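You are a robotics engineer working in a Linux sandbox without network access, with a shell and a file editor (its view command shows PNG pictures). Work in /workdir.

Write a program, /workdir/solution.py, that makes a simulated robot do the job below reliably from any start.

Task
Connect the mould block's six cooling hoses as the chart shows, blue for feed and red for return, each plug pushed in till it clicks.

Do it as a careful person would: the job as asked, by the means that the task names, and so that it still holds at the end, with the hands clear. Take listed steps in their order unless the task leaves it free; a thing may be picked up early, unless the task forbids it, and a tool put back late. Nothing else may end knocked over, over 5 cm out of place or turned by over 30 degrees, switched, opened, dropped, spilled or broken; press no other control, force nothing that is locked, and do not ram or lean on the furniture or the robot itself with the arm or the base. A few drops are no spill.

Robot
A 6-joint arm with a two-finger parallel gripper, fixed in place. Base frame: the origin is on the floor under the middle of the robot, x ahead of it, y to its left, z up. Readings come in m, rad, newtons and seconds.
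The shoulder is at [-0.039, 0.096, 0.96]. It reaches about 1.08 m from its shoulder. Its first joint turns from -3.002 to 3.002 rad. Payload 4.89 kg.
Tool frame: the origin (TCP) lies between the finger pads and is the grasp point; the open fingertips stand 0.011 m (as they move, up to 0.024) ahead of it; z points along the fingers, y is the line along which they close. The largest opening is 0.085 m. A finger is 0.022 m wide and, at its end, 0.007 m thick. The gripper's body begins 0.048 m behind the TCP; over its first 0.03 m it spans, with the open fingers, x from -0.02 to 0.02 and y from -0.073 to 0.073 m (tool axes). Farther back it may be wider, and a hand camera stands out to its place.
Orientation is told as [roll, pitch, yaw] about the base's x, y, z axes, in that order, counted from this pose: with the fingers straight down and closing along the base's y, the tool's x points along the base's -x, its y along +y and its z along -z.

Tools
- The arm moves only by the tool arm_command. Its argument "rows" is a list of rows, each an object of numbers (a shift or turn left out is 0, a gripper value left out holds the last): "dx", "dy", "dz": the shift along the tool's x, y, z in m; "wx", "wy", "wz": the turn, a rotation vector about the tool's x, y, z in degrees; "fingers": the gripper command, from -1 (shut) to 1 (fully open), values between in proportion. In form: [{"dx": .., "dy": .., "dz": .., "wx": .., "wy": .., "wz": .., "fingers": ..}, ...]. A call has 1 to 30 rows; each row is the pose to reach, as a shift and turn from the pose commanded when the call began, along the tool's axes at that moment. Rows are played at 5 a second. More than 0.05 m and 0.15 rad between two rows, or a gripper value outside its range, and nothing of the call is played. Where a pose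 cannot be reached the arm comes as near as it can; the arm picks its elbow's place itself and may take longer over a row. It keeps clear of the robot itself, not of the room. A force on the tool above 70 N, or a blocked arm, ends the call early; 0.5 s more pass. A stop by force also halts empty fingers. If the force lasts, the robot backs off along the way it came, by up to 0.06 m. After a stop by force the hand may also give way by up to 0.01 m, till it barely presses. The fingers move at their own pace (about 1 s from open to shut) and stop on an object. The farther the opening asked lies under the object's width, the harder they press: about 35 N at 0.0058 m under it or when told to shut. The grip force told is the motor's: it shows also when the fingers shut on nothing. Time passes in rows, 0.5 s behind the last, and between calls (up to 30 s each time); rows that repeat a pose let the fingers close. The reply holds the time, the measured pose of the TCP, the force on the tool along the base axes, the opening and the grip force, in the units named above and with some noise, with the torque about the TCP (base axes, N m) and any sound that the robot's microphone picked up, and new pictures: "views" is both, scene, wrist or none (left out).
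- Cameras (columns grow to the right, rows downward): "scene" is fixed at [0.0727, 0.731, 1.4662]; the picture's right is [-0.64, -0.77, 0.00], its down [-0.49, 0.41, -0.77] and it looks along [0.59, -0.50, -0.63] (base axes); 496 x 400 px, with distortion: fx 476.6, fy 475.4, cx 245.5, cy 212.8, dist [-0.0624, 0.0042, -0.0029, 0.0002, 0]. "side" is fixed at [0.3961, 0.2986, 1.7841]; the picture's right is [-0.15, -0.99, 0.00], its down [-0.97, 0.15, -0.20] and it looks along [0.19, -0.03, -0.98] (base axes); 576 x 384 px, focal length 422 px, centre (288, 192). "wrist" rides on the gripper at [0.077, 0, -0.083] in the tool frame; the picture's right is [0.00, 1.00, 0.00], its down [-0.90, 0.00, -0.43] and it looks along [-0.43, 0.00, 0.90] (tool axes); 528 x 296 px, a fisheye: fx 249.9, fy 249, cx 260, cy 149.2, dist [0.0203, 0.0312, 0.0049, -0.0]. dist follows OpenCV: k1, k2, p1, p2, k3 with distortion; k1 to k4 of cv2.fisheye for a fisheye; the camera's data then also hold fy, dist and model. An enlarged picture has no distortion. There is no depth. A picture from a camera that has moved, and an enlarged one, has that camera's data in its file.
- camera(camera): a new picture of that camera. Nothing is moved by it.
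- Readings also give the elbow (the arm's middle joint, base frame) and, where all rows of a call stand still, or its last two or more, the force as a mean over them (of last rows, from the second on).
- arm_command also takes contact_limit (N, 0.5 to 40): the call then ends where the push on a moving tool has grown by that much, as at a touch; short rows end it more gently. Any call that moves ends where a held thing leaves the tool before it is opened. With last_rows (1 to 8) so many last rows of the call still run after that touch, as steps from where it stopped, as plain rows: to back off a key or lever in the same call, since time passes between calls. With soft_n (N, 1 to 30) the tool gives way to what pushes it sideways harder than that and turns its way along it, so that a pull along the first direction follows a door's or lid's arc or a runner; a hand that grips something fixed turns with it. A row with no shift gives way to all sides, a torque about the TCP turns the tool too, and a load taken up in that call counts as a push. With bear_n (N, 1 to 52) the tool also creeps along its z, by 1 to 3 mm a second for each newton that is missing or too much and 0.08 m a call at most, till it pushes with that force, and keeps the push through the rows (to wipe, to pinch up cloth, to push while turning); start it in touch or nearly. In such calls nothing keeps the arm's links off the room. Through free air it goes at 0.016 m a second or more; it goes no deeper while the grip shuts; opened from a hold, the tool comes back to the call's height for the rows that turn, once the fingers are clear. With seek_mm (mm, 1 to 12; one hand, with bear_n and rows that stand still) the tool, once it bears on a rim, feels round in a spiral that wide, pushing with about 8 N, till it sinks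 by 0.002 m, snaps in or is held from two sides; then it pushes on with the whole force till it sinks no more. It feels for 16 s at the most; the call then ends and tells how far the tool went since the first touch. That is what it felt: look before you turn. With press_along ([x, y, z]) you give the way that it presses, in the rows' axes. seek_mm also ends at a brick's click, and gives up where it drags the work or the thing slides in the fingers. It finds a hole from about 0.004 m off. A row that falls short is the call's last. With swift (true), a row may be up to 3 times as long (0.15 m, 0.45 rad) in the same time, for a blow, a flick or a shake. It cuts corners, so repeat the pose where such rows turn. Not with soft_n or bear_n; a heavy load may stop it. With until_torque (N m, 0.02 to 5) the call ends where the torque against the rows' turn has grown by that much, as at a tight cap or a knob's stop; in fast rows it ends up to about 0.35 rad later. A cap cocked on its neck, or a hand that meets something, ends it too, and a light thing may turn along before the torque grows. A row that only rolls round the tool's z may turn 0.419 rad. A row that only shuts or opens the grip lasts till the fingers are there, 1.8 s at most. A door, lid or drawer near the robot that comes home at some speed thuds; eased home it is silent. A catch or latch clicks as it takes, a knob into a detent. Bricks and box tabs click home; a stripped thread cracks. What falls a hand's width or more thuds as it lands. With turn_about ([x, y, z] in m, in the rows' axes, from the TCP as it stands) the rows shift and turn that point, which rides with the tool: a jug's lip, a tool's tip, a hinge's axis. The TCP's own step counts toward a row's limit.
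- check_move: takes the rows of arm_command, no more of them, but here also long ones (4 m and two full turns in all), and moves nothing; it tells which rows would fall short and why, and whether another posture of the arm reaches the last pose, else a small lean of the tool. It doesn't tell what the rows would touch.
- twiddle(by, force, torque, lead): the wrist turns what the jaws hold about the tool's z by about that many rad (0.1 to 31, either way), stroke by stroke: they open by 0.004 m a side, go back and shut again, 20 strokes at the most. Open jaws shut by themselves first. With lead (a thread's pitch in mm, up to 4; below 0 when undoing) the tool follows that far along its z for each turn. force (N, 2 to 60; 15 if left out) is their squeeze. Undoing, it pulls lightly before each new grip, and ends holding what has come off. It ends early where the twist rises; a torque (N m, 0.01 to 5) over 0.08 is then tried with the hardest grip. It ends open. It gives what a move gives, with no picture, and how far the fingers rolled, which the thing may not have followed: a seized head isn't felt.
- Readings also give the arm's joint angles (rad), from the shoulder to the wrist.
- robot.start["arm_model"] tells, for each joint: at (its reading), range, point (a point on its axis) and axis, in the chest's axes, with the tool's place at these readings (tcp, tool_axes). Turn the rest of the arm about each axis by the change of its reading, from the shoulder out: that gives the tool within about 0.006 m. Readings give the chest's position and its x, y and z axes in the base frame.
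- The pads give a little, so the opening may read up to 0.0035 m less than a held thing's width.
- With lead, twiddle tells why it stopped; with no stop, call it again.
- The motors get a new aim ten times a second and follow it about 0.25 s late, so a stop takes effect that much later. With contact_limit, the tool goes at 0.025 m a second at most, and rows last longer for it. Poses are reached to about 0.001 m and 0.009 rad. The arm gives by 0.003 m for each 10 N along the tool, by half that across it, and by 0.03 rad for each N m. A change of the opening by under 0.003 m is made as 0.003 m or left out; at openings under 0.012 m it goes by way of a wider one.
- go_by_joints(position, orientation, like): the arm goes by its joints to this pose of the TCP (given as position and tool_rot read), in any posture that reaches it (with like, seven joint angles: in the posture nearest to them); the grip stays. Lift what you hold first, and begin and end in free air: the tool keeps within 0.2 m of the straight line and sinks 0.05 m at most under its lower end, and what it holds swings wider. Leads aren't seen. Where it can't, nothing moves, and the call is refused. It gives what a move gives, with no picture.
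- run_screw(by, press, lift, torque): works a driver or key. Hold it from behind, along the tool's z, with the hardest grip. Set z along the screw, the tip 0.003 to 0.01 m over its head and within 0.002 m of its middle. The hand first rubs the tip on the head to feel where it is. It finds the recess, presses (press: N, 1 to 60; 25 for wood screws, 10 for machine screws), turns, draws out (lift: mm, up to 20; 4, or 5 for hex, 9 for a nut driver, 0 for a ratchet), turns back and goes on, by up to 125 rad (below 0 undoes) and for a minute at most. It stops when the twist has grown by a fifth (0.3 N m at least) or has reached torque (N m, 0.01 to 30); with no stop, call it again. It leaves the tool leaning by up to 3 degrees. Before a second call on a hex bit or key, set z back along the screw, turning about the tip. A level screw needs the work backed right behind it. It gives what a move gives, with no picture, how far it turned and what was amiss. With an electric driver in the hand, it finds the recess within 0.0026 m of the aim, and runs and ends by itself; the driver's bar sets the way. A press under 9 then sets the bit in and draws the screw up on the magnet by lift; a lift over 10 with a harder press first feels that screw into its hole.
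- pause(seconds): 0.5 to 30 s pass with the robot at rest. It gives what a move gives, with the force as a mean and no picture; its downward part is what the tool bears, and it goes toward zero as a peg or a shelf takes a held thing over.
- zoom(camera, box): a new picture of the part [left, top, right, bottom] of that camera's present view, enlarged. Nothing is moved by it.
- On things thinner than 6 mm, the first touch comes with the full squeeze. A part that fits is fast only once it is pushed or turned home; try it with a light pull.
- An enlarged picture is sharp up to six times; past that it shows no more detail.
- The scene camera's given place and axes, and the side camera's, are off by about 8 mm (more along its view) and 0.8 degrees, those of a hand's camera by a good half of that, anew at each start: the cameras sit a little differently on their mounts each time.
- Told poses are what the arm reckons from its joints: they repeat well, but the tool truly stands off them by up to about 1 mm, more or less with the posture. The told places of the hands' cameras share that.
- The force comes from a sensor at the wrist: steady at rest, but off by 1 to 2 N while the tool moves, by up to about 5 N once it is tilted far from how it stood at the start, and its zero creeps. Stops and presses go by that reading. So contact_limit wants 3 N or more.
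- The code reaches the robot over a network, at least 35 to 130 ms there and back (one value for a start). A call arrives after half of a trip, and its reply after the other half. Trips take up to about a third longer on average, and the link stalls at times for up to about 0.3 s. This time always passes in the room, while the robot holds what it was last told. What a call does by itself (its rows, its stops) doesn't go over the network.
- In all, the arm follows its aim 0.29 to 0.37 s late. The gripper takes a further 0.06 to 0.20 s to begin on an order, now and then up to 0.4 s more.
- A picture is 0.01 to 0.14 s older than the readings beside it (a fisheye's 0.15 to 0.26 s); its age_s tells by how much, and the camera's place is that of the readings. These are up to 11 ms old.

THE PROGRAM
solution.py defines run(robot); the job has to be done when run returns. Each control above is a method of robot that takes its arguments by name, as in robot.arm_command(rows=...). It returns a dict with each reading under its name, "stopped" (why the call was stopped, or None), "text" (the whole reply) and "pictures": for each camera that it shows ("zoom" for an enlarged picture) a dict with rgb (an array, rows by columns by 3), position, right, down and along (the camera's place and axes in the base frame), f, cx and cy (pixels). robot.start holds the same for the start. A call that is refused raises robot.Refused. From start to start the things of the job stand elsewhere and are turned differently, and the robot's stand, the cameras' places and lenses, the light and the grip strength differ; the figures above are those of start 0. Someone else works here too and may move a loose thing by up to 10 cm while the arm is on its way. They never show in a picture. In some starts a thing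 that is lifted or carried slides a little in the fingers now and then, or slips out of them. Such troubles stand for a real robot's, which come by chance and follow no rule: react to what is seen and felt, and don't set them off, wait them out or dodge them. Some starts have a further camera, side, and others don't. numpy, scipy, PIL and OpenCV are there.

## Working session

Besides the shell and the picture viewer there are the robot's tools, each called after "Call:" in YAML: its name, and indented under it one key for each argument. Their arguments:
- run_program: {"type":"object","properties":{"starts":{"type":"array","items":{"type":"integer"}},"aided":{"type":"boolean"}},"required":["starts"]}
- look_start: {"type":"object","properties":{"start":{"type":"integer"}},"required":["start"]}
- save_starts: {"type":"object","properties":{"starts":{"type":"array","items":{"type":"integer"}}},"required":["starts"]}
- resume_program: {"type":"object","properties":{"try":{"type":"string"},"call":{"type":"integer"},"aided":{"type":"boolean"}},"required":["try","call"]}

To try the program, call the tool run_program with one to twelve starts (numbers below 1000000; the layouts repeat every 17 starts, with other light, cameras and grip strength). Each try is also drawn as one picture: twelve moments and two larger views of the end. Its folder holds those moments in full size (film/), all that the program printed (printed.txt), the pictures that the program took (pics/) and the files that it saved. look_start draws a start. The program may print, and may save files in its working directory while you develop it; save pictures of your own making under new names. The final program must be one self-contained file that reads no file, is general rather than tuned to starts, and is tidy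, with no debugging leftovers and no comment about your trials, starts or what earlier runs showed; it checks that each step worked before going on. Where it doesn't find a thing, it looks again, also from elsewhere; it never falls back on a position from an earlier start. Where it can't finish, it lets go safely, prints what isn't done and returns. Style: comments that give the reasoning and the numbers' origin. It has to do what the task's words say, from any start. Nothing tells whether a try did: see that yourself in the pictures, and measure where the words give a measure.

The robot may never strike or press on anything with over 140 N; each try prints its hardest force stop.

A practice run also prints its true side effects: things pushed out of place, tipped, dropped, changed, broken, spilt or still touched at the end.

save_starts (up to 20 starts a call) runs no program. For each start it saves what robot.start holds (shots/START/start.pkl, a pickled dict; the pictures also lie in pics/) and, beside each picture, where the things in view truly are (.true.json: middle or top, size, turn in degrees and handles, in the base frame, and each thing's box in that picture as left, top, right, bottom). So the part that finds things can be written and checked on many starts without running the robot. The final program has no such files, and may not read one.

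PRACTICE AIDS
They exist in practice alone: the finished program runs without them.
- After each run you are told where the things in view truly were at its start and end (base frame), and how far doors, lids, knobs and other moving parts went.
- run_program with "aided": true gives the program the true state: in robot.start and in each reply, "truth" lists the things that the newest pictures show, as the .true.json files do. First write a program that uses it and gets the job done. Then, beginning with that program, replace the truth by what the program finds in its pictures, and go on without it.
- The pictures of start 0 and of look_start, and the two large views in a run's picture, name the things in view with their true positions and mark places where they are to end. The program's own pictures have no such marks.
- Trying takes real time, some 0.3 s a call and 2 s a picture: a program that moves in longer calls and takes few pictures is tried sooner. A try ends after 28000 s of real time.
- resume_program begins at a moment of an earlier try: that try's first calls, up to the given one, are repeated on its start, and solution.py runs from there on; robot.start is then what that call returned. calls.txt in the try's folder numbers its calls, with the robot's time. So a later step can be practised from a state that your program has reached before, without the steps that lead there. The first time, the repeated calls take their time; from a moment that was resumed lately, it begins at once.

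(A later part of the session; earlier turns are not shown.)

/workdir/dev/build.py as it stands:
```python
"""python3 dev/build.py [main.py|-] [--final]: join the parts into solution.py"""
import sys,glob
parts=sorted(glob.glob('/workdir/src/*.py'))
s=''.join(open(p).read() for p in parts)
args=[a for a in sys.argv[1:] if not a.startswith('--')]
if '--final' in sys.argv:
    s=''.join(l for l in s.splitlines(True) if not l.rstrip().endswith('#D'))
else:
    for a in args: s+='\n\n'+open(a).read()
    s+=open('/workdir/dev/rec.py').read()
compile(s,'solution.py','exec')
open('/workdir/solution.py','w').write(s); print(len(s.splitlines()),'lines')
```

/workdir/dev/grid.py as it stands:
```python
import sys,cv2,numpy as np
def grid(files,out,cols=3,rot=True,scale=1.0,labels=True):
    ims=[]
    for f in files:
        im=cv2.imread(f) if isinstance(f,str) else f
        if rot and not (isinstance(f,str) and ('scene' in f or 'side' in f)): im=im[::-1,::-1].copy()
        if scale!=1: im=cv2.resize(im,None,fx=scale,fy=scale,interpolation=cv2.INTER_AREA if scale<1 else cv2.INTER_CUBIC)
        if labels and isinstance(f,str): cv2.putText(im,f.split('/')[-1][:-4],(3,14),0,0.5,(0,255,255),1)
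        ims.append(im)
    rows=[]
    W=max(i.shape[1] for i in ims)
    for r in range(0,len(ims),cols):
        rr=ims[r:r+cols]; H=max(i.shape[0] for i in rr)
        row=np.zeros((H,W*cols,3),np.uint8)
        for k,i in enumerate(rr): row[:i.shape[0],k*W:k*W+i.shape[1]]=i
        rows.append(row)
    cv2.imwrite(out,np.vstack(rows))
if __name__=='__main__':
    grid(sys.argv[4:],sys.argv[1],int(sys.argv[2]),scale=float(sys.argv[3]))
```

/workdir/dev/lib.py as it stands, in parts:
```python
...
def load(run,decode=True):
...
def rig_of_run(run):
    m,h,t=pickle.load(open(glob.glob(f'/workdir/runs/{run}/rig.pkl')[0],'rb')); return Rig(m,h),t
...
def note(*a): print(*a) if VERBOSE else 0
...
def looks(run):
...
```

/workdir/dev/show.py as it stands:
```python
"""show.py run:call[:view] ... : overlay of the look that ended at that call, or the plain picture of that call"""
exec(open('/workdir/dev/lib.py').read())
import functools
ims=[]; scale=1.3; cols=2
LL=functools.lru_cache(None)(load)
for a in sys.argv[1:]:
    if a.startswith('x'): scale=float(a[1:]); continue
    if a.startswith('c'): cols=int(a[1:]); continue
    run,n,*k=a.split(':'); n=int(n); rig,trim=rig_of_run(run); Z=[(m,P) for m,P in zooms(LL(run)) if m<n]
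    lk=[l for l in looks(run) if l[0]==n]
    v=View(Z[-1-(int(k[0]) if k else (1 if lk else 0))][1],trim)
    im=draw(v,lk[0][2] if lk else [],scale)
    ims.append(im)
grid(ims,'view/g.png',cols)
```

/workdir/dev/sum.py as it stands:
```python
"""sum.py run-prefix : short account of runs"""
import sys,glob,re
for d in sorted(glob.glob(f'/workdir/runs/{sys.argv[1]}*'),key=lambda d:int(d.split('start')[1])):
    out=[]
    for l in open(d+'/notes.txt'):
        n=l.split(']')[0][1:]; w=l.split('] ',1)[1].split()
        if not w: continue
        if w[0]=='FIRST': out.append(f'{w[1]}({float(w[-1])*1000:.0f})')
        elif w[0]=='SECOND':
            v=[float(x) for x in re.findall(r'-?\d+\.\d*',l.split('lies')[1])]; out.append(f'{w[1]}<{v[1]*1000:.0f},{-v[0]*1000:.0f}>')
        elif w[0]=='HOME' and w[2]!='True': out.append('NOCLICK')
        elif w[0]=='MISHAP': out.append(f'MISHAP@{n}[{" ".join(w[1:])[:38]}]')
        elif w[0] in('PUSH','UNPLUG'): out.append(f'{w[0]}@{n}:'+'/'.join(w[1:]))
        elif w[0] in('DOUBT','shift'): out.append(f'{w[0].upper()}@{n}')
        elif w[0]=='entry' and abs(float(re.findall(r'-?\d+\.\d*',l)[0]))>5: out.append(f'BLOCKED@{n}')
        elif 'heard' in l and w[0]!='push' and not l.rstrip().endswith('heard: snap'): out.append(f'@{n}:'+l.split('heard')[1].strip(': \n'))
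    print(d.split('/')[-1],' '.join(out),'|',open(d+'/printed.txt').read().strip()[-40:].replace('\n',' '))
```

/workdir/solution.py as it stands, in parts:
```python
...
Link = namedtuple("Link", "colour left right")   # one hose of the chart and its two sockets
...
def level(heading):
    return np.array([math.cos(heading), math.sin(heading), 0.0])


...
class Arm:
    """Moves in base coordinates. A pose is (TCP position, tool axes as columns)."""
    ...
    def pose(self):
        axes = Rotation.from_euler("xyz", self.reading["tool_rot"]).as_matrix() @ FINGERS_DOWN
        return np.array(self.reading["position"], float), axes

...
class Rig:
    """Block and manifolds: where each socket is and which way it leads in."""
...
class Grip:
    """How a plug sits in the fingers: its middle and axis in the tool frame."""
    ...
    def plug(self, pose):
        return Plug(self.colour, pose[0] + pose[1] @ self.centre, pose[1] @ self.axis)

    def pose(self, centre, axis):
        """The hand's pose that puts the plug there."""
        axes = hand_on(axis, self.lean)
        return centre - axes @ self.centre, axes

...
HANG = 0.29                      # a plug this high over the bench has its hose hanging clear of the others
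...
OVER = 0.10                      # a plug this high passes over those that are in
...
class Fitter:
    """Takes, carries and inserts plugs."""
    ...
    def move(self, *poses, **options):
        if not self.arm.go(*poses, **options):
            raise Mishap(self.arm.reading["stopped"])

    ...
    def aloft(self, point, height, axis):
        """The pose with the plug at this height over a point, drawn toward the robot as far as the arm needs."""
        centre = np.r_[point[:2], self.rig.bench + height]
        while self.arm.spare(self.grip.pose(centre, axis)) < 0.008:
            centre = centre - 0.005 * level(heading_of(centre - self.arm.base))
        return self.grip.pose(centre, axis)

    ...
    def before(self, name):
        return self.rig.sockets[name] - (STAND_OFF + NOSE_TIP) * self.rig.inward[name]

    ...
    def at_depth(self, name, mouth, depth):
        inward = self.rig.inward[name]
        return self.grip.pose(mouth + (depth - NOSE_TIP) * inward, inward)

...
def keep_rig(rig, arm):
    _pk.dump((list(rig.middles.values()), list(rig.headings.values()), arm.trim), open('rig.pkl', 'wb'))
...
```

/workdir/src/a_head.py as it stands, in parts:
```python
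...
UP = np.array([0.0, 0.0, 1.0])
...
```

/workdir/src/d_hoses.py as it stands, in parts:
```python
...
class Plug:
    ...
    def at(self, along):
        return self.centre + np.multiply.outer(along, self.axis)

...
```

View /workdir/start0/pics/000_scene.png

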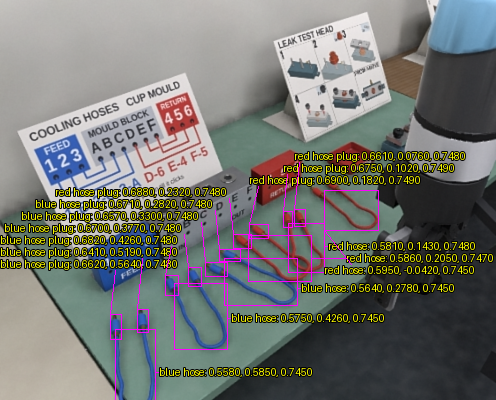

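```bash
cd /workdir; ls runs/013_start10 runs/013_start10/film; ls shots | head -30; python3 dev/sum.py 013
```

```text
runs/013_start10:
calls.txt
film
film.png
log.pkl
looks.pkl
notes.txt
pics
printed.txt
rig.pkl
solution.py

runs/013_start10/film:
00_0s.png
01_35s.png
02_72s.png
03_110s.png
04_160s.png
05_224s.png
06_281s.png
07_390s.png
08_538s.png
09_671s.png
10_790s.png
11_883s.png
0
1
10
11
12
13
14
15
16
2
3
4
5
6
7
8
9
013_start0 B(75) 1<98,42> C(110) 2<138,79> A(50) DOUBT@163 3<84,35> SHIFT@169 DOUBT@187 3<130,72> SHIFT@193 DOUBT@210 3<131,74> SHIFT@216 DOUBT@233 3<131,76> SHIFT@239 3<80,127> SHIFT@257 3<62,263> SHIFT@274 @286:thud 3<91,224> 6(75) D<125,109> @364:thud NOCLICK PUSH@381:D/6.1 E(-110) 4<-134,102> SHIFT@434 @446:thud 4<-135,93> SHIFT@451 4<-133,80> MISHAP@474[something is in the fingers' way] 4<-136,80> SHIFT@482 4<-164,172> F(-110) MISHAP@533[something is in the fingers' way] 5(110) MISHAP@547[something is in the fingers' way] F(-110) SHIFT@555 MISHAP@563[stopped in row 5: the force on the too] PUSH@572:E/1.4 F(-105) MISHAP@605[something is in the fingers' way] 5(95) MISHAP@619[something is in the fingers' way] F(-105) SHIFT@627 MISHAP@635[stopped in row 9: the force on the too] F(-105) MISHAP@648[the plug isn't where it was seen] F(-105) MISHAP@662[something is in the fingers' way] F(-105) MISHAP@674[the plug isn't where it was seen] 5(110) MISHAP@688[something is in the fingers' way] F(-105) MISHAP@702[something is in the fingers' way] PUSH@710:D/1.6 5(110) MISHAP@743[something is in the fingers' way] F(-105) MISHAP@757[something is in the fingers' way] 5(110) MISHAP@771[something is in the fingers' way] | Not done: the red hose from F to 5.
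013_start2 B(75) 1<105,72> 2(-75) C<-78,107> SHIFT@109 C<-92,41> SHIFT@126 MISHAP@134[stopped in row 12: the force on the to] @138:thud PUSH@143:B/2.6 C<-129,92> SHIFT@170 C<-129,123> SHIFT@187 C<-124,98> SHIFT@204 PUSH@221:1/1.4 C<-120,93> SHIFT@248 C<-127,89> SHIFT@265 C<-128,88> SHIFT@282 C<-174,71> SHIFT@299 C<-161,116> SHIFT@317 C<-170,132> 3(-65) MISHAP@367[something is in the fingers' way] 3(-65) SHIFT@375 A(110) 3<110,62> SHIFT@422 3<106,56> SHIFT@439 3<151,140> 6(75) BLOCKED@506 D<99,42> 4(70) E<100,43> SHIFT@578 MISHAP@587[stopped in row 8: the force on the too] E<12,41> SHIFT@596 E<50,57> DOUBT@640 DOUBT@646 DOUBT@658 DOUBT@670 DOUBT@682 DOUBT@694 DOUBT@706 DOUBT@718 DOUBT@730 DOUBT@742 DOUBT@754 DOUBT@766 DOUBT@778 DOUBT@790 DOUBT@802 DOUBT@814 | Not done: the red hose from F to 5.
013_start7 1(-55) B<-52,29> MISHAP@56[the plug isn't where it was seen] B<-52,29> SHIFT@64 B<-76,28> SHIFT@81 @92:thud B<-82,32> SHIFT@98 @109:thud B<-137,78> 2(-75) DOUBT@170 DOUBT@176 DOUBT@188 C<-98,112> SHIFT@200 C<-127,136> SHIFT@217 C<-131,126> SHIFT@234 C<-128,120> SHIFT@251 C<-132,113> SHIFT@268 C<-142,130> DOUBT@312 A(50) SHIFT@318 MISHAP@326[stopped in row 5: the force on the too] DOUBT@335 DOUBT@341 1<192,13> MISHAP@357[the plug isn't where it was seen] DOUBT@365 A(45) MISHAP@377[something is in the fingers' way] DOUBT@385 PUSH@391:B/1.3 DOUBT@417 PUSH@423:2/1.4 A(55) MISHAP@456[something is in the fingers' way] DOUBT@464 A(50) MISHAP@476[something is in the fingers' way] A(50) MISHAP@490[something is in the fingers' way] 3(-55) SHIFT@498 MISHAP@506[stopped in row 17: the force on the to] PUSH@515:2/2.0 PUSH@542:C/1.8 3(-55) DOUBT@597 A<-98,52> SHIFT@603 DOUBT@621 A<-152,78> SHIFT@627 6(75) D<97,34> E(-75) 4<-98,48> 5(110) F<137,115> SHIFT@789 F<128,126> SHIFT@806 F<119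,131> SHIFT@823 F<128,125> SHIFT@840 F<152,99> SHIFT@857 F<166,94> SHIFT@874 F<195,89> | Not done: the blue hose from 3 to A.
013_start10 B(75) 1<100,39> 2(-75) C<-87,41> A(50) DOUBT@163 3<87,33> SHIFT@169 DOUBT@187 3<146,91> SHIFT@193 3<151,184> D(-75) 6<-97,38> BLOCKED@284 4(75) E<107,56> SHIFT@323 E<194,136> 5(105) SHIFT@369 5(105) DOUBT@415 DOUBT@421 F<102,130> BLOCKED@448 |  hoses are connected as the chart shows.
```

```bash
cd /workdir; grep -n LOOK runs/013_start10/notes.txt; python3 dev/show.py 013_start10:169 013_start10:193 013_start10:369 x1.5 c2 2>&1 | tail -3; ls view | head
```

```text
2:[23] LOOK boo boo boo roo
22:[52] LOOK bBo boo boo roo
34:[78] LOOK b1B boo boo roo
51:[107] LOOK b1B b2o boo roo
64:[134] LOOK b1B b2C boo roo
79:[163] LOOK b1B b2C bAo roo
81:[169] LOOK b1B b2C bAo roo ro?
85:[187] LOOK b1B b2C bAo roo
87:[193] LOOK b1B b2C bAo roo ro?
91:[210] LOOK b1B b2C bAo roo
104:[237] LOOK b1B b2C b3A roo
105:[243] LOOK bA? bB? bC? roo roo roo
122:[270] LOOK bA? bB? bC? rDo roo roo
133:[295] LOOK bA? bB? bC? rD6 roo roo
149:[323] LOOK bA? bB? bC? rD6 r4o roo
153:[341] LOOK bAB bC? rD6 r4o roo
166:[369] LOOK bA? bB? bC? rD6 rE4 roo
173:[386] LOOK bA? bB? bC? rD6 rE4 roo
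189:[415] LOOK bA? bB? bC? rDo rE4 r5o r6?
191:[421] LOOK bB? bC? bo? rDo rE4 r5o r6?
193:[433] LOOK bAB bCo rD? rE4 r5o r6o
204:[459] LOOK bA? bB? bC? rD6 rE4 rF5
205:[465] LOOK b1B b2C b3A rDE rF?
g.png
g2.png
h.png
scene_0.png
scene_1.png
side_0.png
side_1.png
wrist_0.png
wrist_1.png
```

View /workdir/runs/013_start10/film.png

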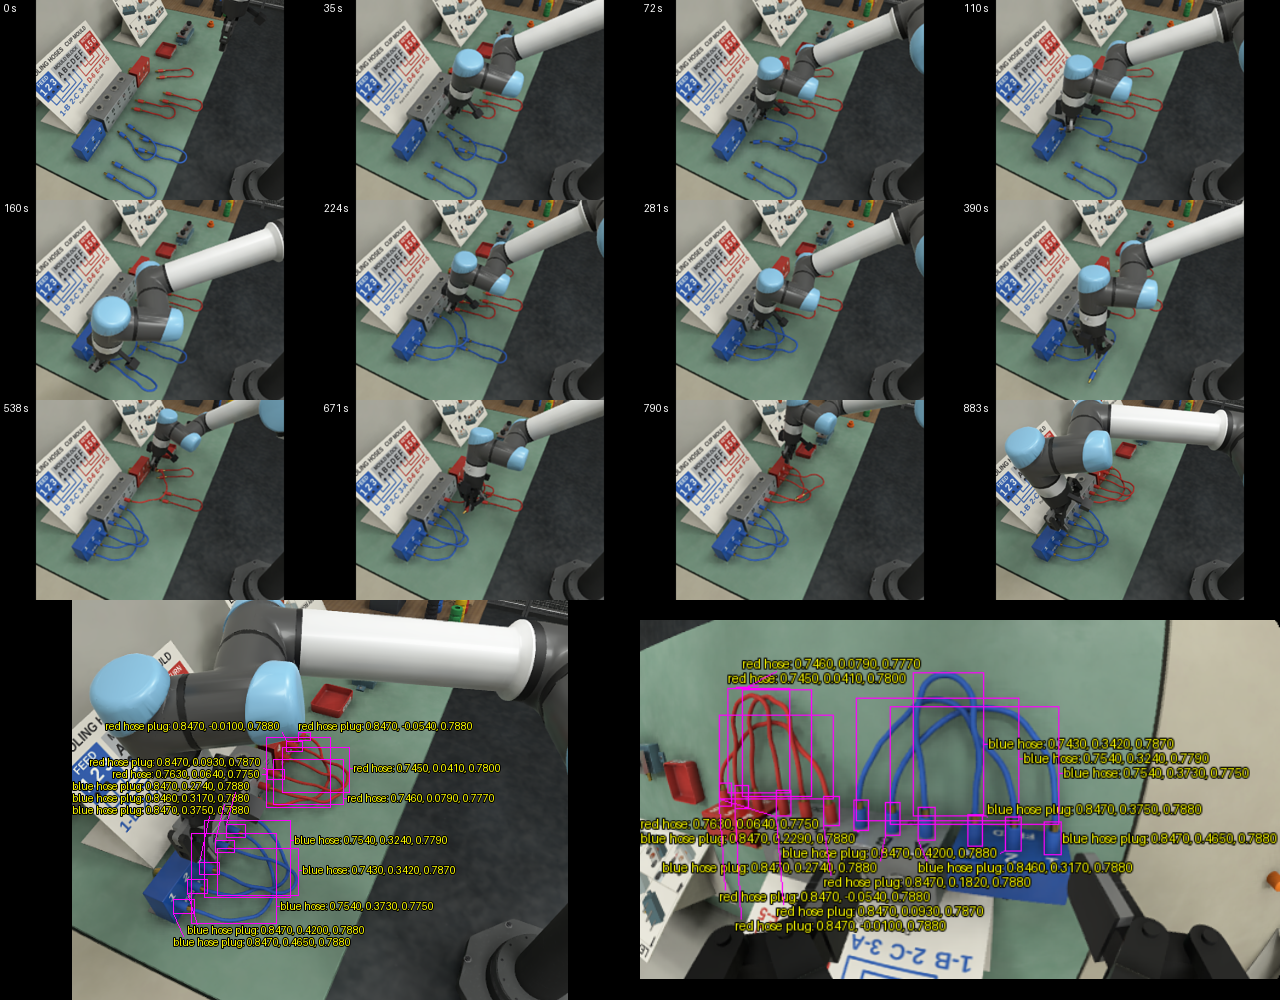

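```bash
cd /workdir; grep -n "SECOND" runs/013_start{0,10,7}/notes.txt | awk '{$1="";print}' | tail -45 | cut -c1-90 | column -c 200; sed -n 140,146p runs/013_start10/calls.txt | cut -c1-200; python3 - <<'E'
exec(open('/workdir/dev/lib.py').read())
L=load('013_start10',False)
o=L[0][3]; print(o.keys(), o['pictures'].keys())
for t in o['truth'][:20]: print(t)
print(L[143][1:3][0], {k:v for k,v in L[143][3].items() if k not in('truth','pictures')})
E
```

```text
140 256.7 s arm_command
141 258.4 s arm_command
142 265.2 s arm_command
143 271.6 s arm_command
144 273.9 s arm_command
145 277.6 s arm_command
146 281.2 s arm_command
dict_keys(['stopped', 'text', 't', 'position', 'tool_rot', 'ft_force', 'ft_torque', 'width', 'finger_force', 'joint angles', 'elbow', 'chest position', 'chest axes', 'truth', 'pictures', 'arm_model']) dict_keys(['scene', 'wrist', 'side'])
{'name': 'blue hose', 'centre': [0.642, 0.486, 0.745], 'corners': [[0.574, 0.478, 0.743], [0.719, 0.454, 0.748], [0.723, 0.504, 0.748], [0.579, 0.511, 0.744]], 'top_z': 0.749}
{'name': 'blue hose plug', 'centre': [0.747, 0.502, 0.748], 'size': [0.017, 0.017, 0.052], 'yaw': 86.0, 'tilt': 90, 'foot_top_z': [0.74, 0.757]}
{'name': 'blue hose plug', 'centre': [0.743, 0.453, 0.748], 'size': [0.017, 0.017, 0.052], 'yaw': 86.0, 'tilt': 90, 'foot_top_z': [0.74, 0.757]}
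{'name': 'blue hose', 'centre': [0.589, 0.327, 0.745], 'corners': [[0.523, 0.341, 0.743], [0.524, 0.307, 0.743], [0.671, 0.309, 0.748], [0.666, 0.359, 0.748]], 'top_z': 0.749}
{'name': 'blue hose plug', 'centre': [0.69, 0.361, 0.748], 'size': [0.017, 0.017, 0.052], 'yaw': 95.0, 'tilt': 90, 'foot_top_z': [0.74, 0.757]}
{'name': 'blue hose plug', 'centre': [0.695, 0.311, 0.748], 'size': [0.017, 0.017, 0.052], 'yaw': 95.0, 'tilt': 90, 'foot_top_z': [0.74, 0.757]}
{'name': 'blue hose', 'centre': [0.693, 0.341, 0.752], 'corners': [[0.634, 0.344, 0.761], [0.758, 0.286, 0.748], [0.771, 0.335, 0.748], [0.65, 0.389, 0.749]], 'top_z': 0.763}
{'name': 'blue hose plug', 'centre': [0.794, 0.329, 0.748], 'size': [0.017, 0.017, 0.052], 'yaw': 75.0, 'tilt': 90, 'foot_top_z': [0.739, 0.758]}
{'name': 'blue hose plug', 'centre': [0.781, 0.28, 0.748], 'size': [0.017, 0.017, 0.052], 'yaw': 76.0, 'tilt': 90, 'foot_top_z': [0.739, 0.758]}
{'name': 'red hose', 'centre': [0.701, 0.146, 0.745], 'corners': [[0.64, 0.162, 0.743], [0.648, 0.113, 0.743], [0.783, 0.132, 0.748], [0.775, 0.182, 0.748]], 'top_z': 0.749}
{'name': 'red hose plug', 'centre': [0.799, 0.186, 0.748], 'size': [0.017, 0.017, 0.052], 'yaw': 99.0, 'tilt': 90, 'foot_top_z': [0.74, 0.757]}
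{'name': 'red hose plug', 'centre': [0.807, 0.136, 0.748], 'size': [0.017, 0.017, 0.052], 'yaw': 99.0, 'tilt': 90, 'foot_top_z': [0.74, 0.757]}
{'name': 'red hose', 'centre': [0.602, 0.056, 0.745], 'corners': [[0.543, 0.076, 0.743], [0.548, 0.026, 0.743], [0.684, 0.039, 0.748], [0.678, 0.089, 0.748]], 'top_z': 0.749}
{'name': 'red hose plug', 'centre': [0.702, 0.091, 0.748], 'size': [0.017, 0.017, 0.052], 'yaw': 96.0, 'tilt': 90, 'foot_top_z': [0.74, 0.757]}
{'name': 'red hose plug', 'centre': [0.707, 0.041, 0.748], 'size': [0.017, 0.017, 0.052], 'yaw': 96.0, 'tilt': 90, 'foot_top_z': [0.74, 0.757]}
{'name': 'red hose', 'centre': [0.705, -0.124, 0.745], 'corners': [[0.643, -0.132, 0.743], [0.669, -0.175, 0.743], [0.786, -0.105, 0.748], [0.759, -0.062, 0.748]], 'top_z': 0.749}
arm_command {'stopped': None, 'text': "t: 271.6\nposition: [0.6827, 0.3097, 1.0476]\ntool_rot: [0.0, -0.27, 0.094]\nft_force: [0.3, 0.5, -1.1]\nft_torque: [-0.08, -0.03, -0.02]\nwidth: 0.0168\nfinger_force: 42.0\njoint angles: [0.286, 0.353, 0.0, 1.487, 2.105, 1.621, 0.185]\nelbow: [0.1989, 0.0481, 1.359]\njoints allow a turn about the tool's z of: [2.793, -3.142]\nchest position: [-0.0, -0.0001, 0.96]\nchest axes: [[1.0, 0.0, 0.0], [0.0, 1.0, 0.0], [0.0, 0.0, 1.0]]", 't': 271.6, 'position': [0.6827, 0.3097, 1.0476], 'tool_rot': [0.0, -0.27, 0.094], 'ft_force': [0.3, 0.5, -1.1], 'ft_torque': [-0.08, -0.03, -0.02], 'width': 0.0168, 'finger_force': 42.0, 'joint angles': [0.286, 0.353, 0.0, 1.487, 2.105, 1.621, 0.185], 'elbow': [0.1989, 0.0481, 1.359], "joints allow a turn about the tool's z of": [2.793, -3.142], 'chest position': [-0.0, -0.0001, 0.96], 'chest axes': [[1.0, 0.0, 0.0], [0.0, 1.0, 0.0], [0.0, 0.0, 1.0]]}bash: column: command not found
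```

```bash
cd /workdir; cat > dev/resume.py <<'E'
"""resume.py run main.py : build solution.py for resume_program; main.py defines main(robot, arm, rig)"""
import sys,subprocess
exec(open('/workdir/dev/lib.py').read())
run,main=sys.argv[1:3]
import os
src=run
while not os.path.exists(f'/workdir/runs/{src}/rig.pkl'): raise SystemExit('no rig')
s=load(run,False)[0][3]; rig,trim=rig_of_run(run)
txt=open(main).read()+f'''

def run(robot):
    class Fake:
        start = dict(robot.start, arm_model={s["arm_model"]!r}, pictures=dict(wrist=dict(rgb=np.zeros((296, 528, 3)))))
    Fake.start["chest position"] = {s["chest position"]!r}
    if "position" not in Fake.start:
        Fake.start.update({{k: v for k, v in robot.pause(seconds=0.5).items() if k != "pictures"}})
    arm = Arm(Fake)
    arm.robot, arm.trim = robot, np.array({list(map(float,trim))!r})
    rig = Rig(np.array({np.array(list(rig.middles.values())).tolist()!r}), {list(map(float,rig.headings.values()))!r})
    keep_rig(rig, arm)
    REC.first = Fake.start
    main(robot, arm, rig)
LINKS = [Link("blue", *p) for p in ("1B", "2C", "3A")] + [Link("red", *p) for p in ("D6", "E4", "F5")]
'''
open('/workdir/dev/_main.py','w').write(txt)
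subprocess.run(['python3','/workdir/dev/build.py','/workdir/dev/_main.py'])
E
cat > dev/m3.py <<'E'
def main(robot, arm, rig):
    f = Fitter(arm, rig)
    lean = 0.246
    f.grip = Grip.__new__(Grip); f.grip.colour = "blue"; f.grip.centre = np.array([-0.005, 0, 0.0199]); f.grip.axis = np.array([-math.cos(lean), 0, math.sin(lean)])
    name, side = "A", 1
    inward, goal, S = rig.inward[name], f.before(name), rig.sockets[name]
    def report(tag):
        T = robot.camera(camera="side").get("truth") or []
        out = []
        for t in T:
            if t["name"] == "blue hose plug":
                d = np.array(t["centre"]) - S
                if np.linalg.norm(np.array(t["centre"]) - f.grip.plug(arm.pose).centre) > 0.02 and (abs(d[2]) > 0.006 or d @ rig.ahead < -0.02):
                    out.append((round(1000 * d @ rig.left), round(-1000 * d @ rig.ahead), round(1000 * (t["centre"][2] - rig.bench)), t["yaw"], t["tilt"]))
        note(tag, out, arm.force)
    for a, o, turn in [(0.13, 0.11, 0), (0.17, 0.12, 0), (0.10, 0.15, 0), (0.05, 0.17, 0), (0.18, 0.16, 0), (0.13, 0.15, 0), (0.12, 0.12, -0.5), (0.12, 0.14, 0.5), (0.08, 0.12, 0)]:
        spot = S + side * a * rig.left - o * rig.ahead
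        axis = level(rig.heading + side * turn)
        f.move(f.aloft(spot, HANG, axis), stride=0.025, hold=3)
        f.move(f.aloft(spot, 0.235, axis), stride=0.015)
        f.move(f.aloft(goal, OVER, inward), stride=0.015)
        f.move(f.grip.pose(goal, inward), stride=0.01, hold=3)
        f.move(f.at_depth(name, S, -0.002), stride=0.01, hold=5)
        report(f"TRIAL {a} {o} {turn}")
        f.move(f.grip.pose(goal, inward), f.aloft(goal, OVER, inward), f.aloft(spot, HANG, inward), stride=0.02)
E
python3 dev/resume.py 013_start10 dev/m3.py; python3 - <<'E'
exec(open('/workdir/dev/lib.py').read())
print(load('013_start10',False)[0][3]['arm_model']['range'])
E
grep -h "SECOND" runs/013_start{0,10,7}/notes.txt | cut -d' ' -f3- | awk 'NR%2{printf "%s | ",$0;next}1'
```

```text
1512 lines
[[-2.96706, 2.96706], [-1.65806, 1.95477], [0.0, 0.0], [0.03491, 2.86234], [-1.15192, 4.76475], [-2.96706, 2.96706], [-3.05433, 3.05433]]
1 lies [-0.0421  0.0976 -0.0399] 0.51 -0.02 0.71 | 2 lies [-0.0792  0.1376 -0.0363] 0.78 0.29 0.64
3 lies [-0.0348  0.0839 -0.0381] 0.36 0.11 0.28 | 3 lies [-0.0717  0.1303 -0.0389] 0.85 0.05 0.4
3 lies [-0.0739  0.1308 -0.0381] 0.81 0.09 0.37 | 3 lies [-0.0757  0.1312 -0.0385] 0.82 0.1 0.35
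3 lies [-0.1274  0.0803 -0.0368] 1.08 0.11 0.8 | 3 lies [-0.2627  0.0621 -0.0389] 2.09 0.02 0.86
3 lies [-0.2238  0.091  -0.0389] 1.77 0.01 0.85 | D lies [-0.1093  0.1251 -0.0371] 0.93 0.27 0.91
4 lies [-0.1021 -0.1344 -0.0405] -0.9 -0.0 0.61 | 4 lies [-0.0929 -0.135  -0.0399] -0.87 0.01 0.84
4 lies [-0.0803 -0.1331 -0.0392] -0.71 0.07 0.97 | 4 lies [-0.0798 -0.1359 -0.0399] -0.73 0.03 0.95
4 lies [-0.1717 -0.1636 -0.0394] -1.32 0.01 0.97 | 1 lies [-0.0394  0.0996 -0.0386] 0.55 -0.01 0.73
C lies [-0.0412 -0.0874 -0.0372] -0.41 0.2 0.54 | 3 lies [-0.0329  0.0868 -0.0366] 0.34 0.14 0.19
3 lies [-0.0909  0.1462 -0.0376] 0.94 0.17 0.32 | 3 lies [-0.1842  0.1507 -0.0383] 1.56 0.06 0.91
6 lies [-0.0377 -0.0972 -0.0397] -0.45 -0.0 0.95 | E lies [-0.0555  0.1072 -0.0377] 0.62 0.12 0.93
E lies [-0.1359  0.1939 -0.0395] 1.31 0.05 0.9 | F lies [-0.1301  0.1023 -0.0185] 1.06 0.01 0.86
B lies [-0.029  -0.0515 -0.0389] -0.07 -0.01 0.58 | B lies [-0.0292 -0.0515 -0.0382] -0.06 0.01 0.56
B lies [-0.0283 -0.0762 -0.04  ] -0.3 -0.02 0.62 | B lies [-0.0318 -0.0815 -0.0396] -0.35 -0.02 0.6
B lies [-0.0776 -0.1367 -0.031 ] -0.84 -0.07 0.85 | C lies [-0.1119 -0.098  -0.0371] -0.82 0.12 0.41
C lies [-0.1355 -0.1271 -0.0394] -0.98 -0.01 0.89 | C lies [-0.1258 -0.1308 -0.0393] -0.93 -0.03 0.86
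C lies [-0.1201 -0.1284 -0.0394] -0.9 -0.02 0.85 | C lies [-0.1128 -0.1321 -0.0397] -0.84 -0.03 0.84
C lies [-0.1305 -0.1425 -0.0393] -0.92 -0.03 0.87 | 1 lies [-0.0134  0.1917  0.0083] 0.06 -0.46 0.3
A lies [-0.0518 -0.0975 -0.0362] -0.5 0.18 0.4 | A lies [-0.0777 -0.1521 -0.0353] -0.92 0.21 0.34
D lies [-0.0335  0.0968 -0.0394] 0.41 0.03 0.98 | 4 lies [-0.0477 -0.0984 -0.0358] -0.46 0.2 0.92
F lies [-0.1152  0.1374 -0.0361] 0.95 0.26 0.91 | F lies [-0.1257  0.1277 -0.0362] 1.06 0.24 0.9
F lies [-0.1307  0.1187 -0.0355] 1.03 0.25 0.91 | F lies [-0.1249  0.1281 -0.0365] 0.99 0.2 0.89
F lies [-0.0994  0.1519 -0.0388] 0.84 0.13 0.5 | F lies [-0.0937  0.1658 -0.037 ] 0.92 0.17 0.88
F lies [-0.0894  0.195  -0.0373] 0.96 0.12 0.92 | 
```

Call:
resume_program:
  try: "runs/013_start10"
  call: 143
  aided: true

```text
start 10: the program ran to its end; ended at 417 s after 63 calls; force stops 0; side effects: cw blue hose1 b is still touched; picture: runs/014_start10/film.png
truly, at the start (base frame, m): blue hose middle [0.642, 0.486, 0.745]; blue hose plug middle [0.747, 0.502, 0.748], turned 86.0 degrees; blue hose plug middle [0.743, 0.453, 0.748], turned 86.0 degrees; blue hose middle [0.589, 0.327, 0.745]; blue hose plug middle [0.69, 0.361, 0.748], turned 95.0 degrees; blue hose plug middle [0.695, 0.311, 0.748], turned 95.0 degrees; blue hose middle [0.693, 0.341, 0.752]; blue hose plug middle [0.794, 0.329, 0.748], turned 75.0 degrees; blue hose plug middle [0.781, 0.28, 0.748], turned 76.0 degrees; red hose middle [0.701, 0.146, 0.745]; red hose plug middle [0.799, 0.186, 0.748], turned 99.0 degrees; red hose plug middle [0.807, 0.136, 0.748], turned 99.0 degrees; red hose middle [0.602, 0.056, 0.745]; red hose plug middle [0.702, 0.091, 0.748], turned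 96.0 degrees; red hose plug middle [0.707, 0.041, 0.748], turned 96.0 degrees; red hose middle [0.705, -0.124, 0.745]
truly, at the end (base frame, m): blue hose middle [0.753, 0.324, 0.783]; blue hose plug middle [0.847, 0.42, 0.788], turned 92.0 degrees; blue hose plug middle [0.847, 0.229, 0.788], turned 88.0 degrees; blue hose middle [0.632, 0.414, 0.953]; blue hose plug middle [0.694, 0.45, 0.83], turned 148.0 degrees; blue hose plug middle [0.738, 0.399, 1.032], turned 90.0 degrees; blue hose middle [0.753, 0.372, 0.779]; blue hose plug middle [0.847, 0.465, 0.788], turned 92.0 degrees; blue hose plug middle [0.847, 0.274, 0.788], turned 88.0 degrees; red hose middle [0.701, 0.146, 0.745]; red hose plug middle [0.799, 0.186, 0.748], turned 99.0 degrees; red hose plug middle [0.807, 0.136, 0.748], turned 99.0 degrees; red hose middle [0.602, 0.056, 0.745]; red hose plug middle [0.702, 0.091, 0.748], turned 96.0 degrees; red hose plug middle [0.707, 0.041, 0.748], turned 96.0 degrees; red hose middle [0.705, -0.124, 0.745]
```

```bash
cd /workdir; cat runs/014_start10/notes.txt; python3 - <<'E'
exec(open('/workdir/dev/lib.py').read())
L=load('014_start10')
ims=[]
for n,name,a,o in L:
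    if name=='camera':
        im=o['pictures']['side']['rgb'][:,:,::-1]; ims.append(cv2.resize(im[20:230,130:360],None,fx=1.8,fy=1.8,interpolation=cv2.INTER_CUBIC))
grid(ims,'view/g.png',3)
E
```

```text
[7] TRIAL 0.13 0.11 0 [(130, 86, 8, 134.0, 86)] [-0.03  0.35 -0.39]
[14] TRIAL 0.17 0.12 0 [(128, 85, 8, 134.0, 86)] [ 0.17  0.34 -0.1 ]
[21] TRIAL 0.1 0.15 0 [(129, 84, 8, 134.0, 88)] [ 0.02  0.24 -0.19]
[28] TRIAL 0.05 0.17 0 [(126, 80, 8, 131.0, 88)] [ 0.11  0.05 -0.26]
[35] TRIAL 0.18 0.16 0 [(129, 84, 8, 133.0, 88)] [ 0.17 -0.08 -0.02]
[42] TRIAL 0.13 0.15 0 [(130, 85, 8, 134.0, 90)] [ 0.27  0.35 -0.33]
[49] TRIAL 0.12 0.12 -0.5 [(125, 80, 8, 131.0, 90)] [ 0.08  0.39 -0.07]
[56] TRIAL 0.12 0.14 0.5 [(129, 86, 8, 134.0, 90)] [-0.01  0.14 -0.03]
[63] TRIAL 0.08 0.12 0 [(129, 85, 8, 133.0, 90)] [-0.2   0.23 -0.31]
```

View /workdir/view/g.png

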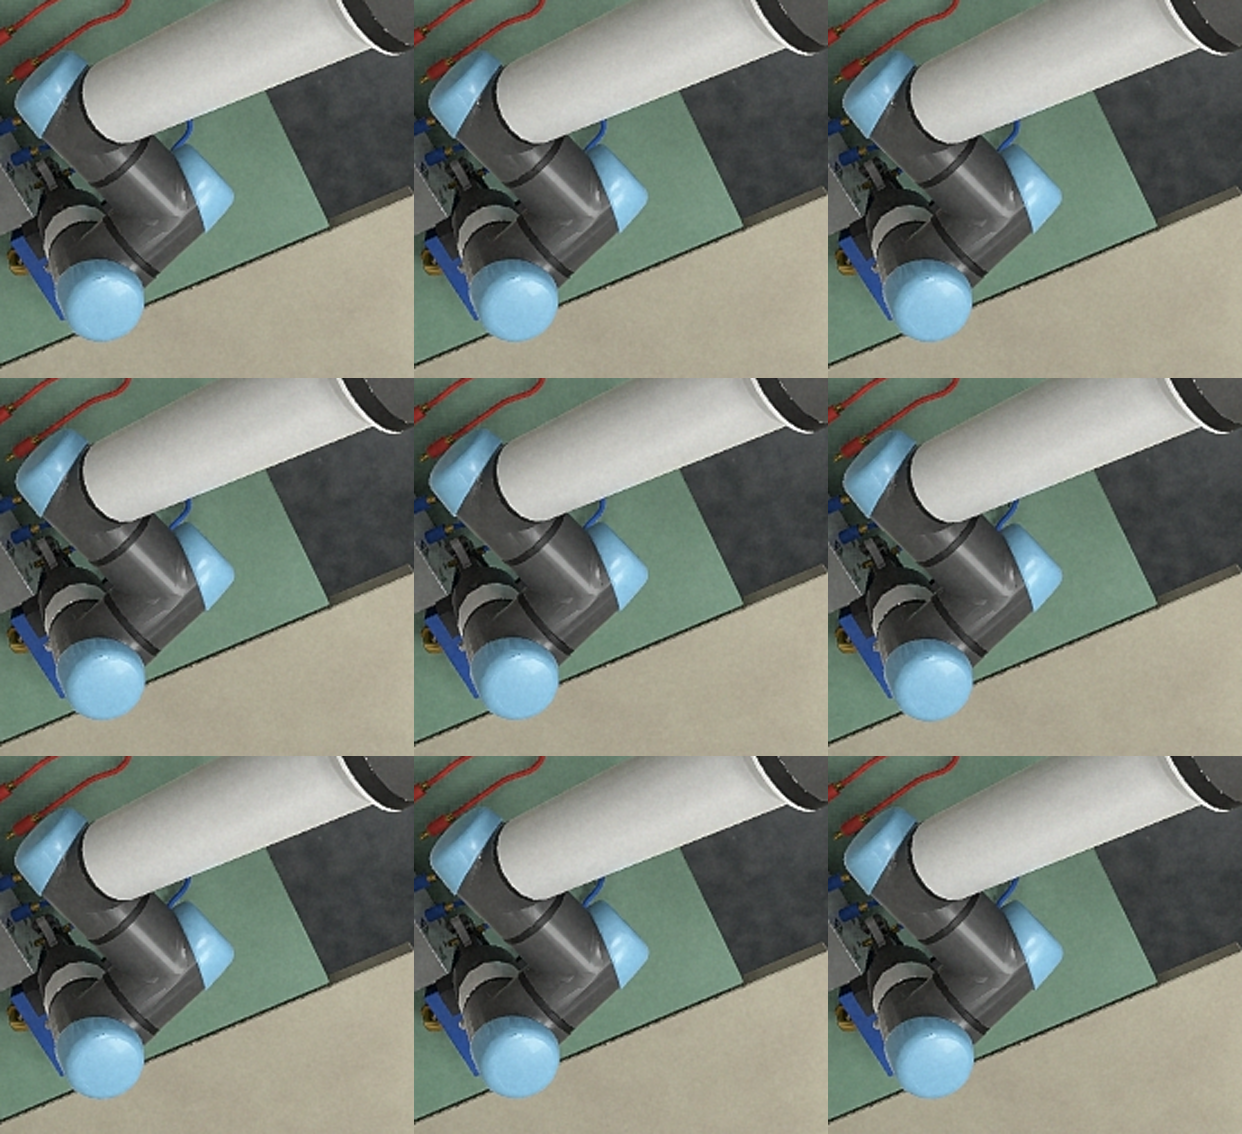

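```bash
cd /workdir; grep -B2 -E "SECOND 3 lies \[-0.(26|22|12)|SECOND 4 lies \[-0.17" runs/013_start0/notes.txt | grep LOOK; python3 - <<'E'
exec(open('/workdir/dev/lib.py').read())
import matplotlib
E
cat > dev/plan.py <<'E'
"""plan.py run:call ... : plan view of what a look found (mm; x = along the face, y = out), with heights"""
exec(open('/workdir/dev/lib.py').read())
def plan(rig,plugs,title='',s0=-130,s1=660,k=1.0,extra=()):
    im=np.full((int(360*k),int((s1-s0)*k),3),235,np.uint8)
    def P(X):
        d=np.asarray(X)-rig.sockets['1']
        return np.int32(np.stack([(-1000*d@rig.left-s0)*k,(-1000*d@rig.ahead+25)*k],-1)*16)
    for o in (0,100,200,300): cv2.line(im,(0,int((o+25)*k)),(im.shape[1],int((o+25)*k)),(200,200,200))
    for n,S in rig.sockets.items(): cv2.putText(im,n,tuple(P(S)//16+[-4,-5]),0,0.45,(0,0,0))
    segs=[]
    for p in plugs:
        if p.mate in plugs and plugs.index(p.mate)<plugs.index(p): continue
        for a,b in zip(p.hose[:-1],p.hose[1:]): segs.append((a[2],a,b,p.colour,0.007))
    for p in plugs:
        segs+= [(p.centre[2],p.at(-0.013),p.at(0.013),p.colour,0.012),(p.centre[2]-0.001,p.at(-0.023),p.at(0.029),'brass',0.007)]
    for z,a,b,c,w in sorted(segs,key=lambda s:s[0]):
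        t=float(np.clip((z-rig.bench)/0.05,0,1.2))
        col={'blue':(120+110*t,170*t,60*t),'red':(60*t,150*t,130+100*t),'brass':(0,170,200)}[c]
        cv2.line(im,tuple(P(a)),tuple(P(b)),col,max(1,int(w*1000*k)),cv2.LINE_AA,4)
    for X in extra: cv2.circle(im,tuple(P(X)),60,(0,120,0),1,cv2.LINE_AA,4)
    cv2.putText(im,title,(4,im.shape[0]-6),0,0.5,(0,0,0))
    return im
if __name__=='__main__':
    ims=[]; cols=2; kw={}
    for a in sys.argv[1:]:
        if a[0]=='c': cols=int(a[1:]); continue
        if a[0]=='k': kw['k']=float(a[1:]); continue
        run,*ns=a.split(':'); rig,_=rig_of_run(run)
        for n,k,ps in looks(run):
            if not ns or str(n) in ns[0].split(','): ims.append(plan(rig,ps,f'{run}:{n}',**kw))
    grid(ims,'view/g.png',cols)
E
python3 dev/plan.py 013_start10:169,193,210,341 013_start0:257,274,291,499 c2 k0.8
```

```text
[257] LOOK b1B b2C bAo roo
[274] LOOK b1B b2C bAo ro? ro?
[291] LOOK b1B b2C bAo ro? ro?
[500] LOOK bA? bB? bC? rD6 rEo roo ro? ro?Traceback (most recent call last):
  File "<stdin>", line 2, in <module>
ModuleNotFoundError: No module named 'matplotlib'
```

View /workdir/view/g.png

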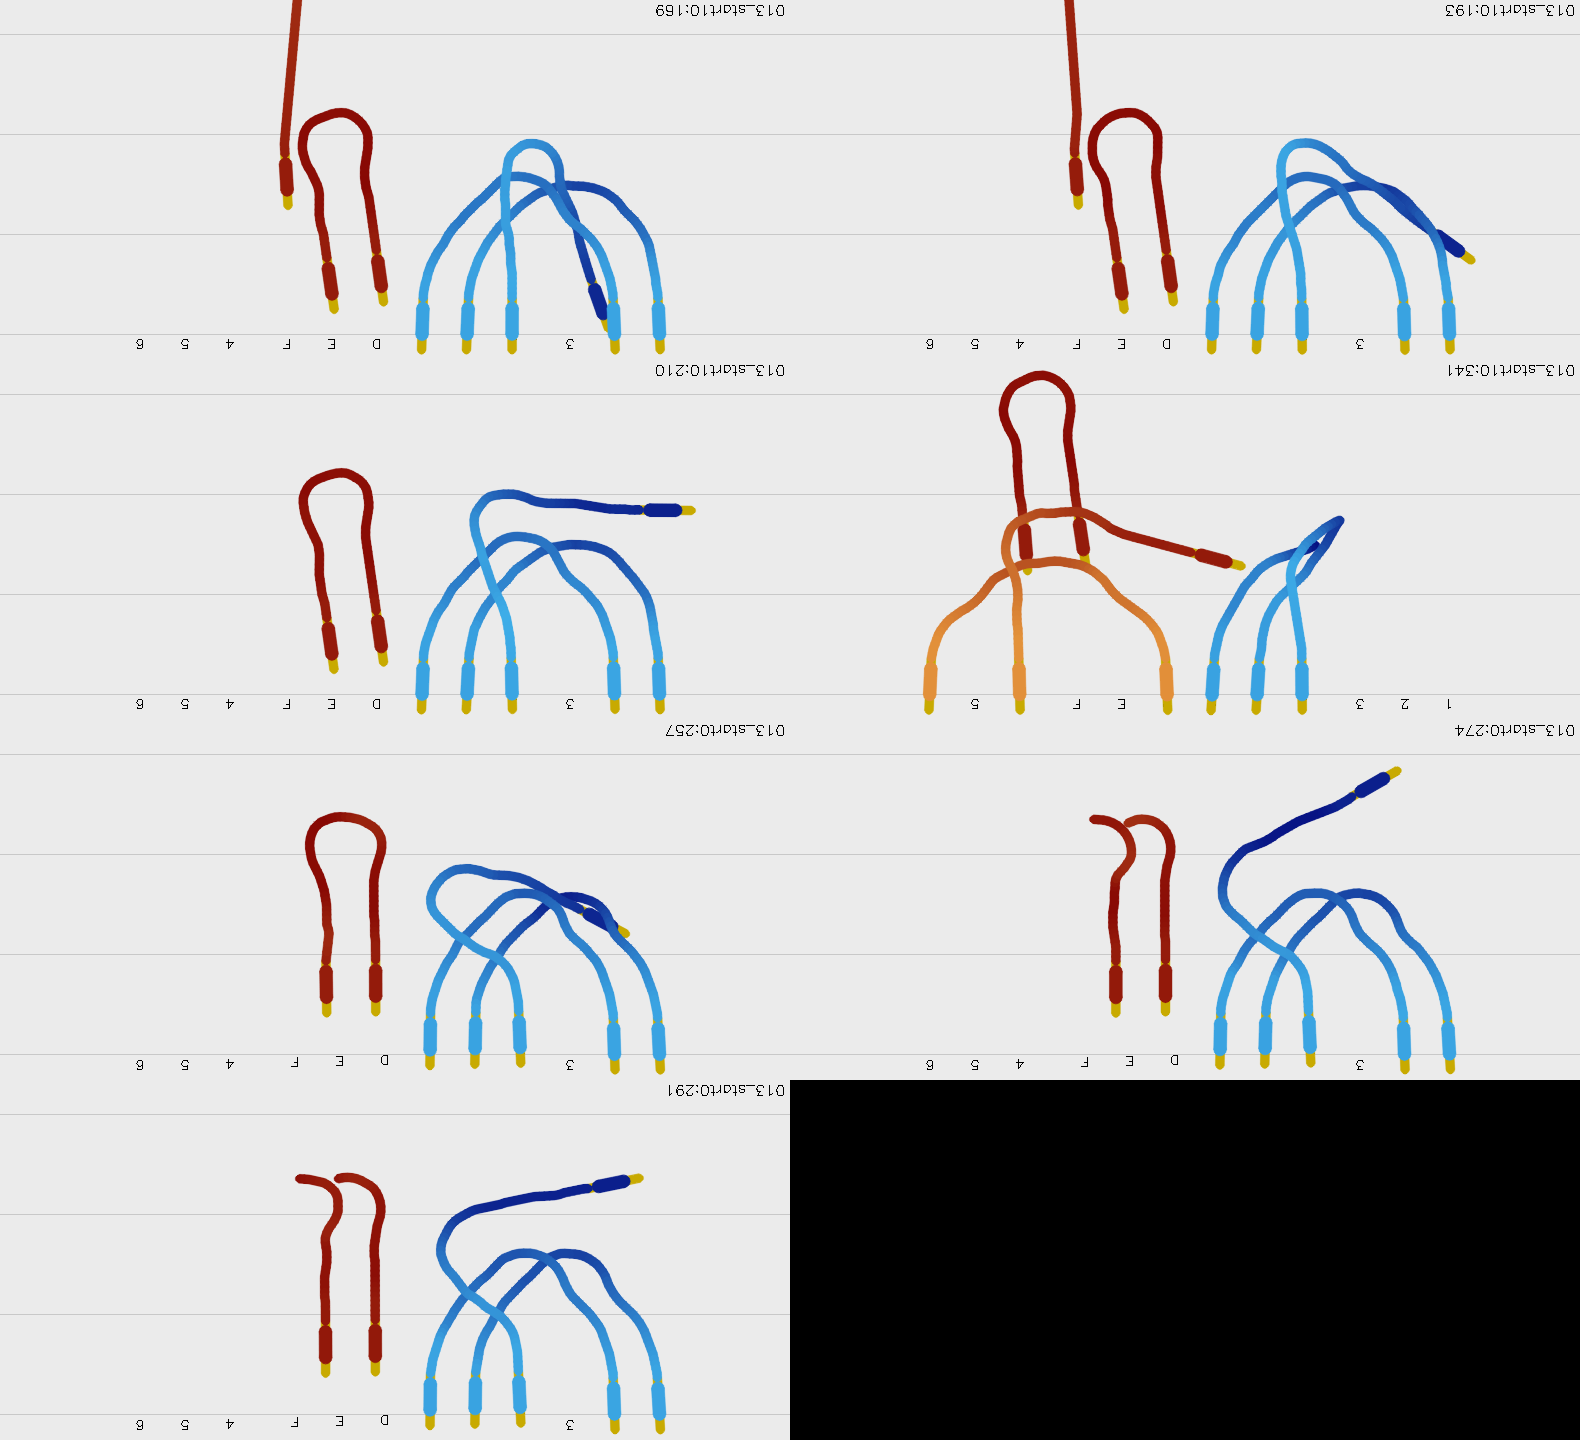

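```bash
cd /workdir; cat dev/grid.py; python3 - <<'E'
import re
s=open('/workdir/dev/m3.py').read()
s=s[:s.index('    for a, o, turn')]+'''    for th, pa, po, R, h in [(1.2, 0, 0.18, 0.135, 0.10), (1.5, 0, 0.18, 0.135, 0.10), (0.9, 0, 0.18, 0.135, 0.10), (1.2, 0, 0.21, 0.135, 0.10), (1.2, 0, 0.21, 0.135, 0.075), (1.6, 0, 0.22, 0.135, 0.075), (1.2, 0.03, 0.2, 0.135, 0.075), (1.2, -0.03, 0.21, 0.135, 0.075)]:
        pivot = S + side * pa * rig.left - po * rig.ahead
        def at(t, height):
            axis = level(rig.heading + side * t * th)
            end = goal + (S - goal) @ UP * UP - R * inward
            return f.aloft(end + t * (pivot - end) + R * axis, height, axis)
        f.move(at(1, HANG), stride=0.025, hold=3)
        f.move(at(1, h), stride=0.015, hold=2)
        report(f"  down")
        f.move(*[at(t, h) for t in np.linspace(1, 0, 6)[1:]], stride=0.012)
        f.move(f.grip.pose(goal, inward), stride=0.01, hold=3)
        f.move(f.at_depth(name, S, -0.002), stride=0.01, hold=5)
        report(f"TRIAL {th} {pa} {po} {h}")
        f.move(f.grip.pose(goal, inward), f.aloft(goal, OVER, inward), at(0.5, HANG), stride=0.02)
'''
s=s.replace('camera="side"','camera="scene"')
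open('/workdir/dev/m3.py','w').write(s)
E
python3 dev/resume.py 013_start10 dev/m3.py
```

```text
import sys,cv2,numpy as np
def grid(files,out,cols=3,rot=True,scale=1.0,labels=True):
    ims=[]
    for f in files:
        im=cv2.imread(f) if isinstance(f,str) else f
        if rot and not (isinstance(f,str) and ('scene' in f or 'side' in f)): im=im[::-1,::-1].copy()
        if scale!=1: im=cv2.resize(im,None,fx=scale,fy=scale,interpolation=cv2.INTER_AREA if scale<1 else cv2.INTER_CUBIC)
        if labels and isinstance(f,str): cv2.putText(im,f.split('/')[-1][:-4],(3,14),0,0.5,(0,255,255),1)
        ims.append(im)
    rows=[]
    W=max(i.shape[1] for i in ims)
    for r in range(0,len(ims),cols):
        rr=ims[r:r+cols]; H=max(i.shape[0] for i in rr)
        row=np.zeros((H,W*cols,3),np.uint8)
        for k,i in enumerate(rr): row[:i.shape[0],k*W:k*W+i.shape[1]]=i
        rows.append(row)
    cv2.imwrite(out,np.vstack(rows))
if __name__=='__main__':
    grid(sys.argv[4:],sys.argv[1],int(sys.argv[2]),scale=float(sys.argv[3]))
1516 lines
```

Call:
resume_program:
  try: "runs/013_start10"
  call: 143
  aided: true

```text
start 10: the program ran to its end; ended at 429 s after 64 calls; force stops 0; side effects: cw blue hose1 b is still touched; picture: runs/015_start10/film.png
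truly, at the start (base frame, m): blue hose middle [0.642, 0.486, 0.745]; blue hose plug middle [0.747, 0.502, 0.748], turned 86.0 degrees; blue hose plug middle [0.743, 0.453, 0.748], turned 86.0 degrees; blue hose middle [0.589, 0.327, 0.745]; blue hose plug middle [0.69, 0.361, 0.748], turned 95.0 degrees; blue hose plug middle [0.695, 0.311, 0.748], turned 95.0 degrees; blue hose middle [0.693, 0.341, 0.752]; blue hose plug middle [0.794, 0.329, 0.748], turned 75.0 degrees; blue hose plug middle [0.781, 0.28, 0.748], turned 76.0 degrees; red hose middle [0.701, 0.146, 0.745]; red hose plug middle [0.799, 0.186, 0.748], turned 99.0 degrees; red hose plug middle [0.807, 0.136, 0.748], turned 99.0 degrees; red hose middle [0.602, 0.056, 0.745]; red hose plug middle [0.702, 0.091, 0.748], turned 96.0 degrees; red hose plug middle [0.707, 0.041, 0.748], turned 96.0 degrees; red hose middle [0.705, -0.124, 0.745]
truly, at the end (base frame, m): blue hose middle [0.753, 0.324, 0.783]; blue hose plug middle [0.847, 0.42, 0.788], turned 92.0 degrees; blue hose plug middle [0.847, 0.228, 0.788], turned 88.0 degrees; blue hose middle [0.677, 0.329, 0.944]; blue hose plug middle [0.701, 0.388, 0.812], turned -167.0 degrees; blue hose plug middle [0.772, 0.38, 1.031], turned 124.0 degrees; blue hose middle [0.754, 0.372, 0.779]; blue hose plug middle [0.847, 0.465, 0.788], turned 92.0 degrees; blue hose plug middle [0.847, 0.274, 0.788], turned 88.0 degrees; red hose middle [0.701, 0.146, 0.745]; red hose plug middle [0.799, 0.186, 0.748], turned 99.0 degrees; red hose plug middle [0.807, 0.136, 0.748], turned 99.0 degrees; red hose middle [0.602, 0.056, 0.745]; red hose plug middle [0.702, 0.091, 0.748], turned 96.0 degrees; red hose plug middle [0.707, 0.041, 0.748], turned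 96.0 degrees; red hose middle [0.705, -0.124, 0.745]
```

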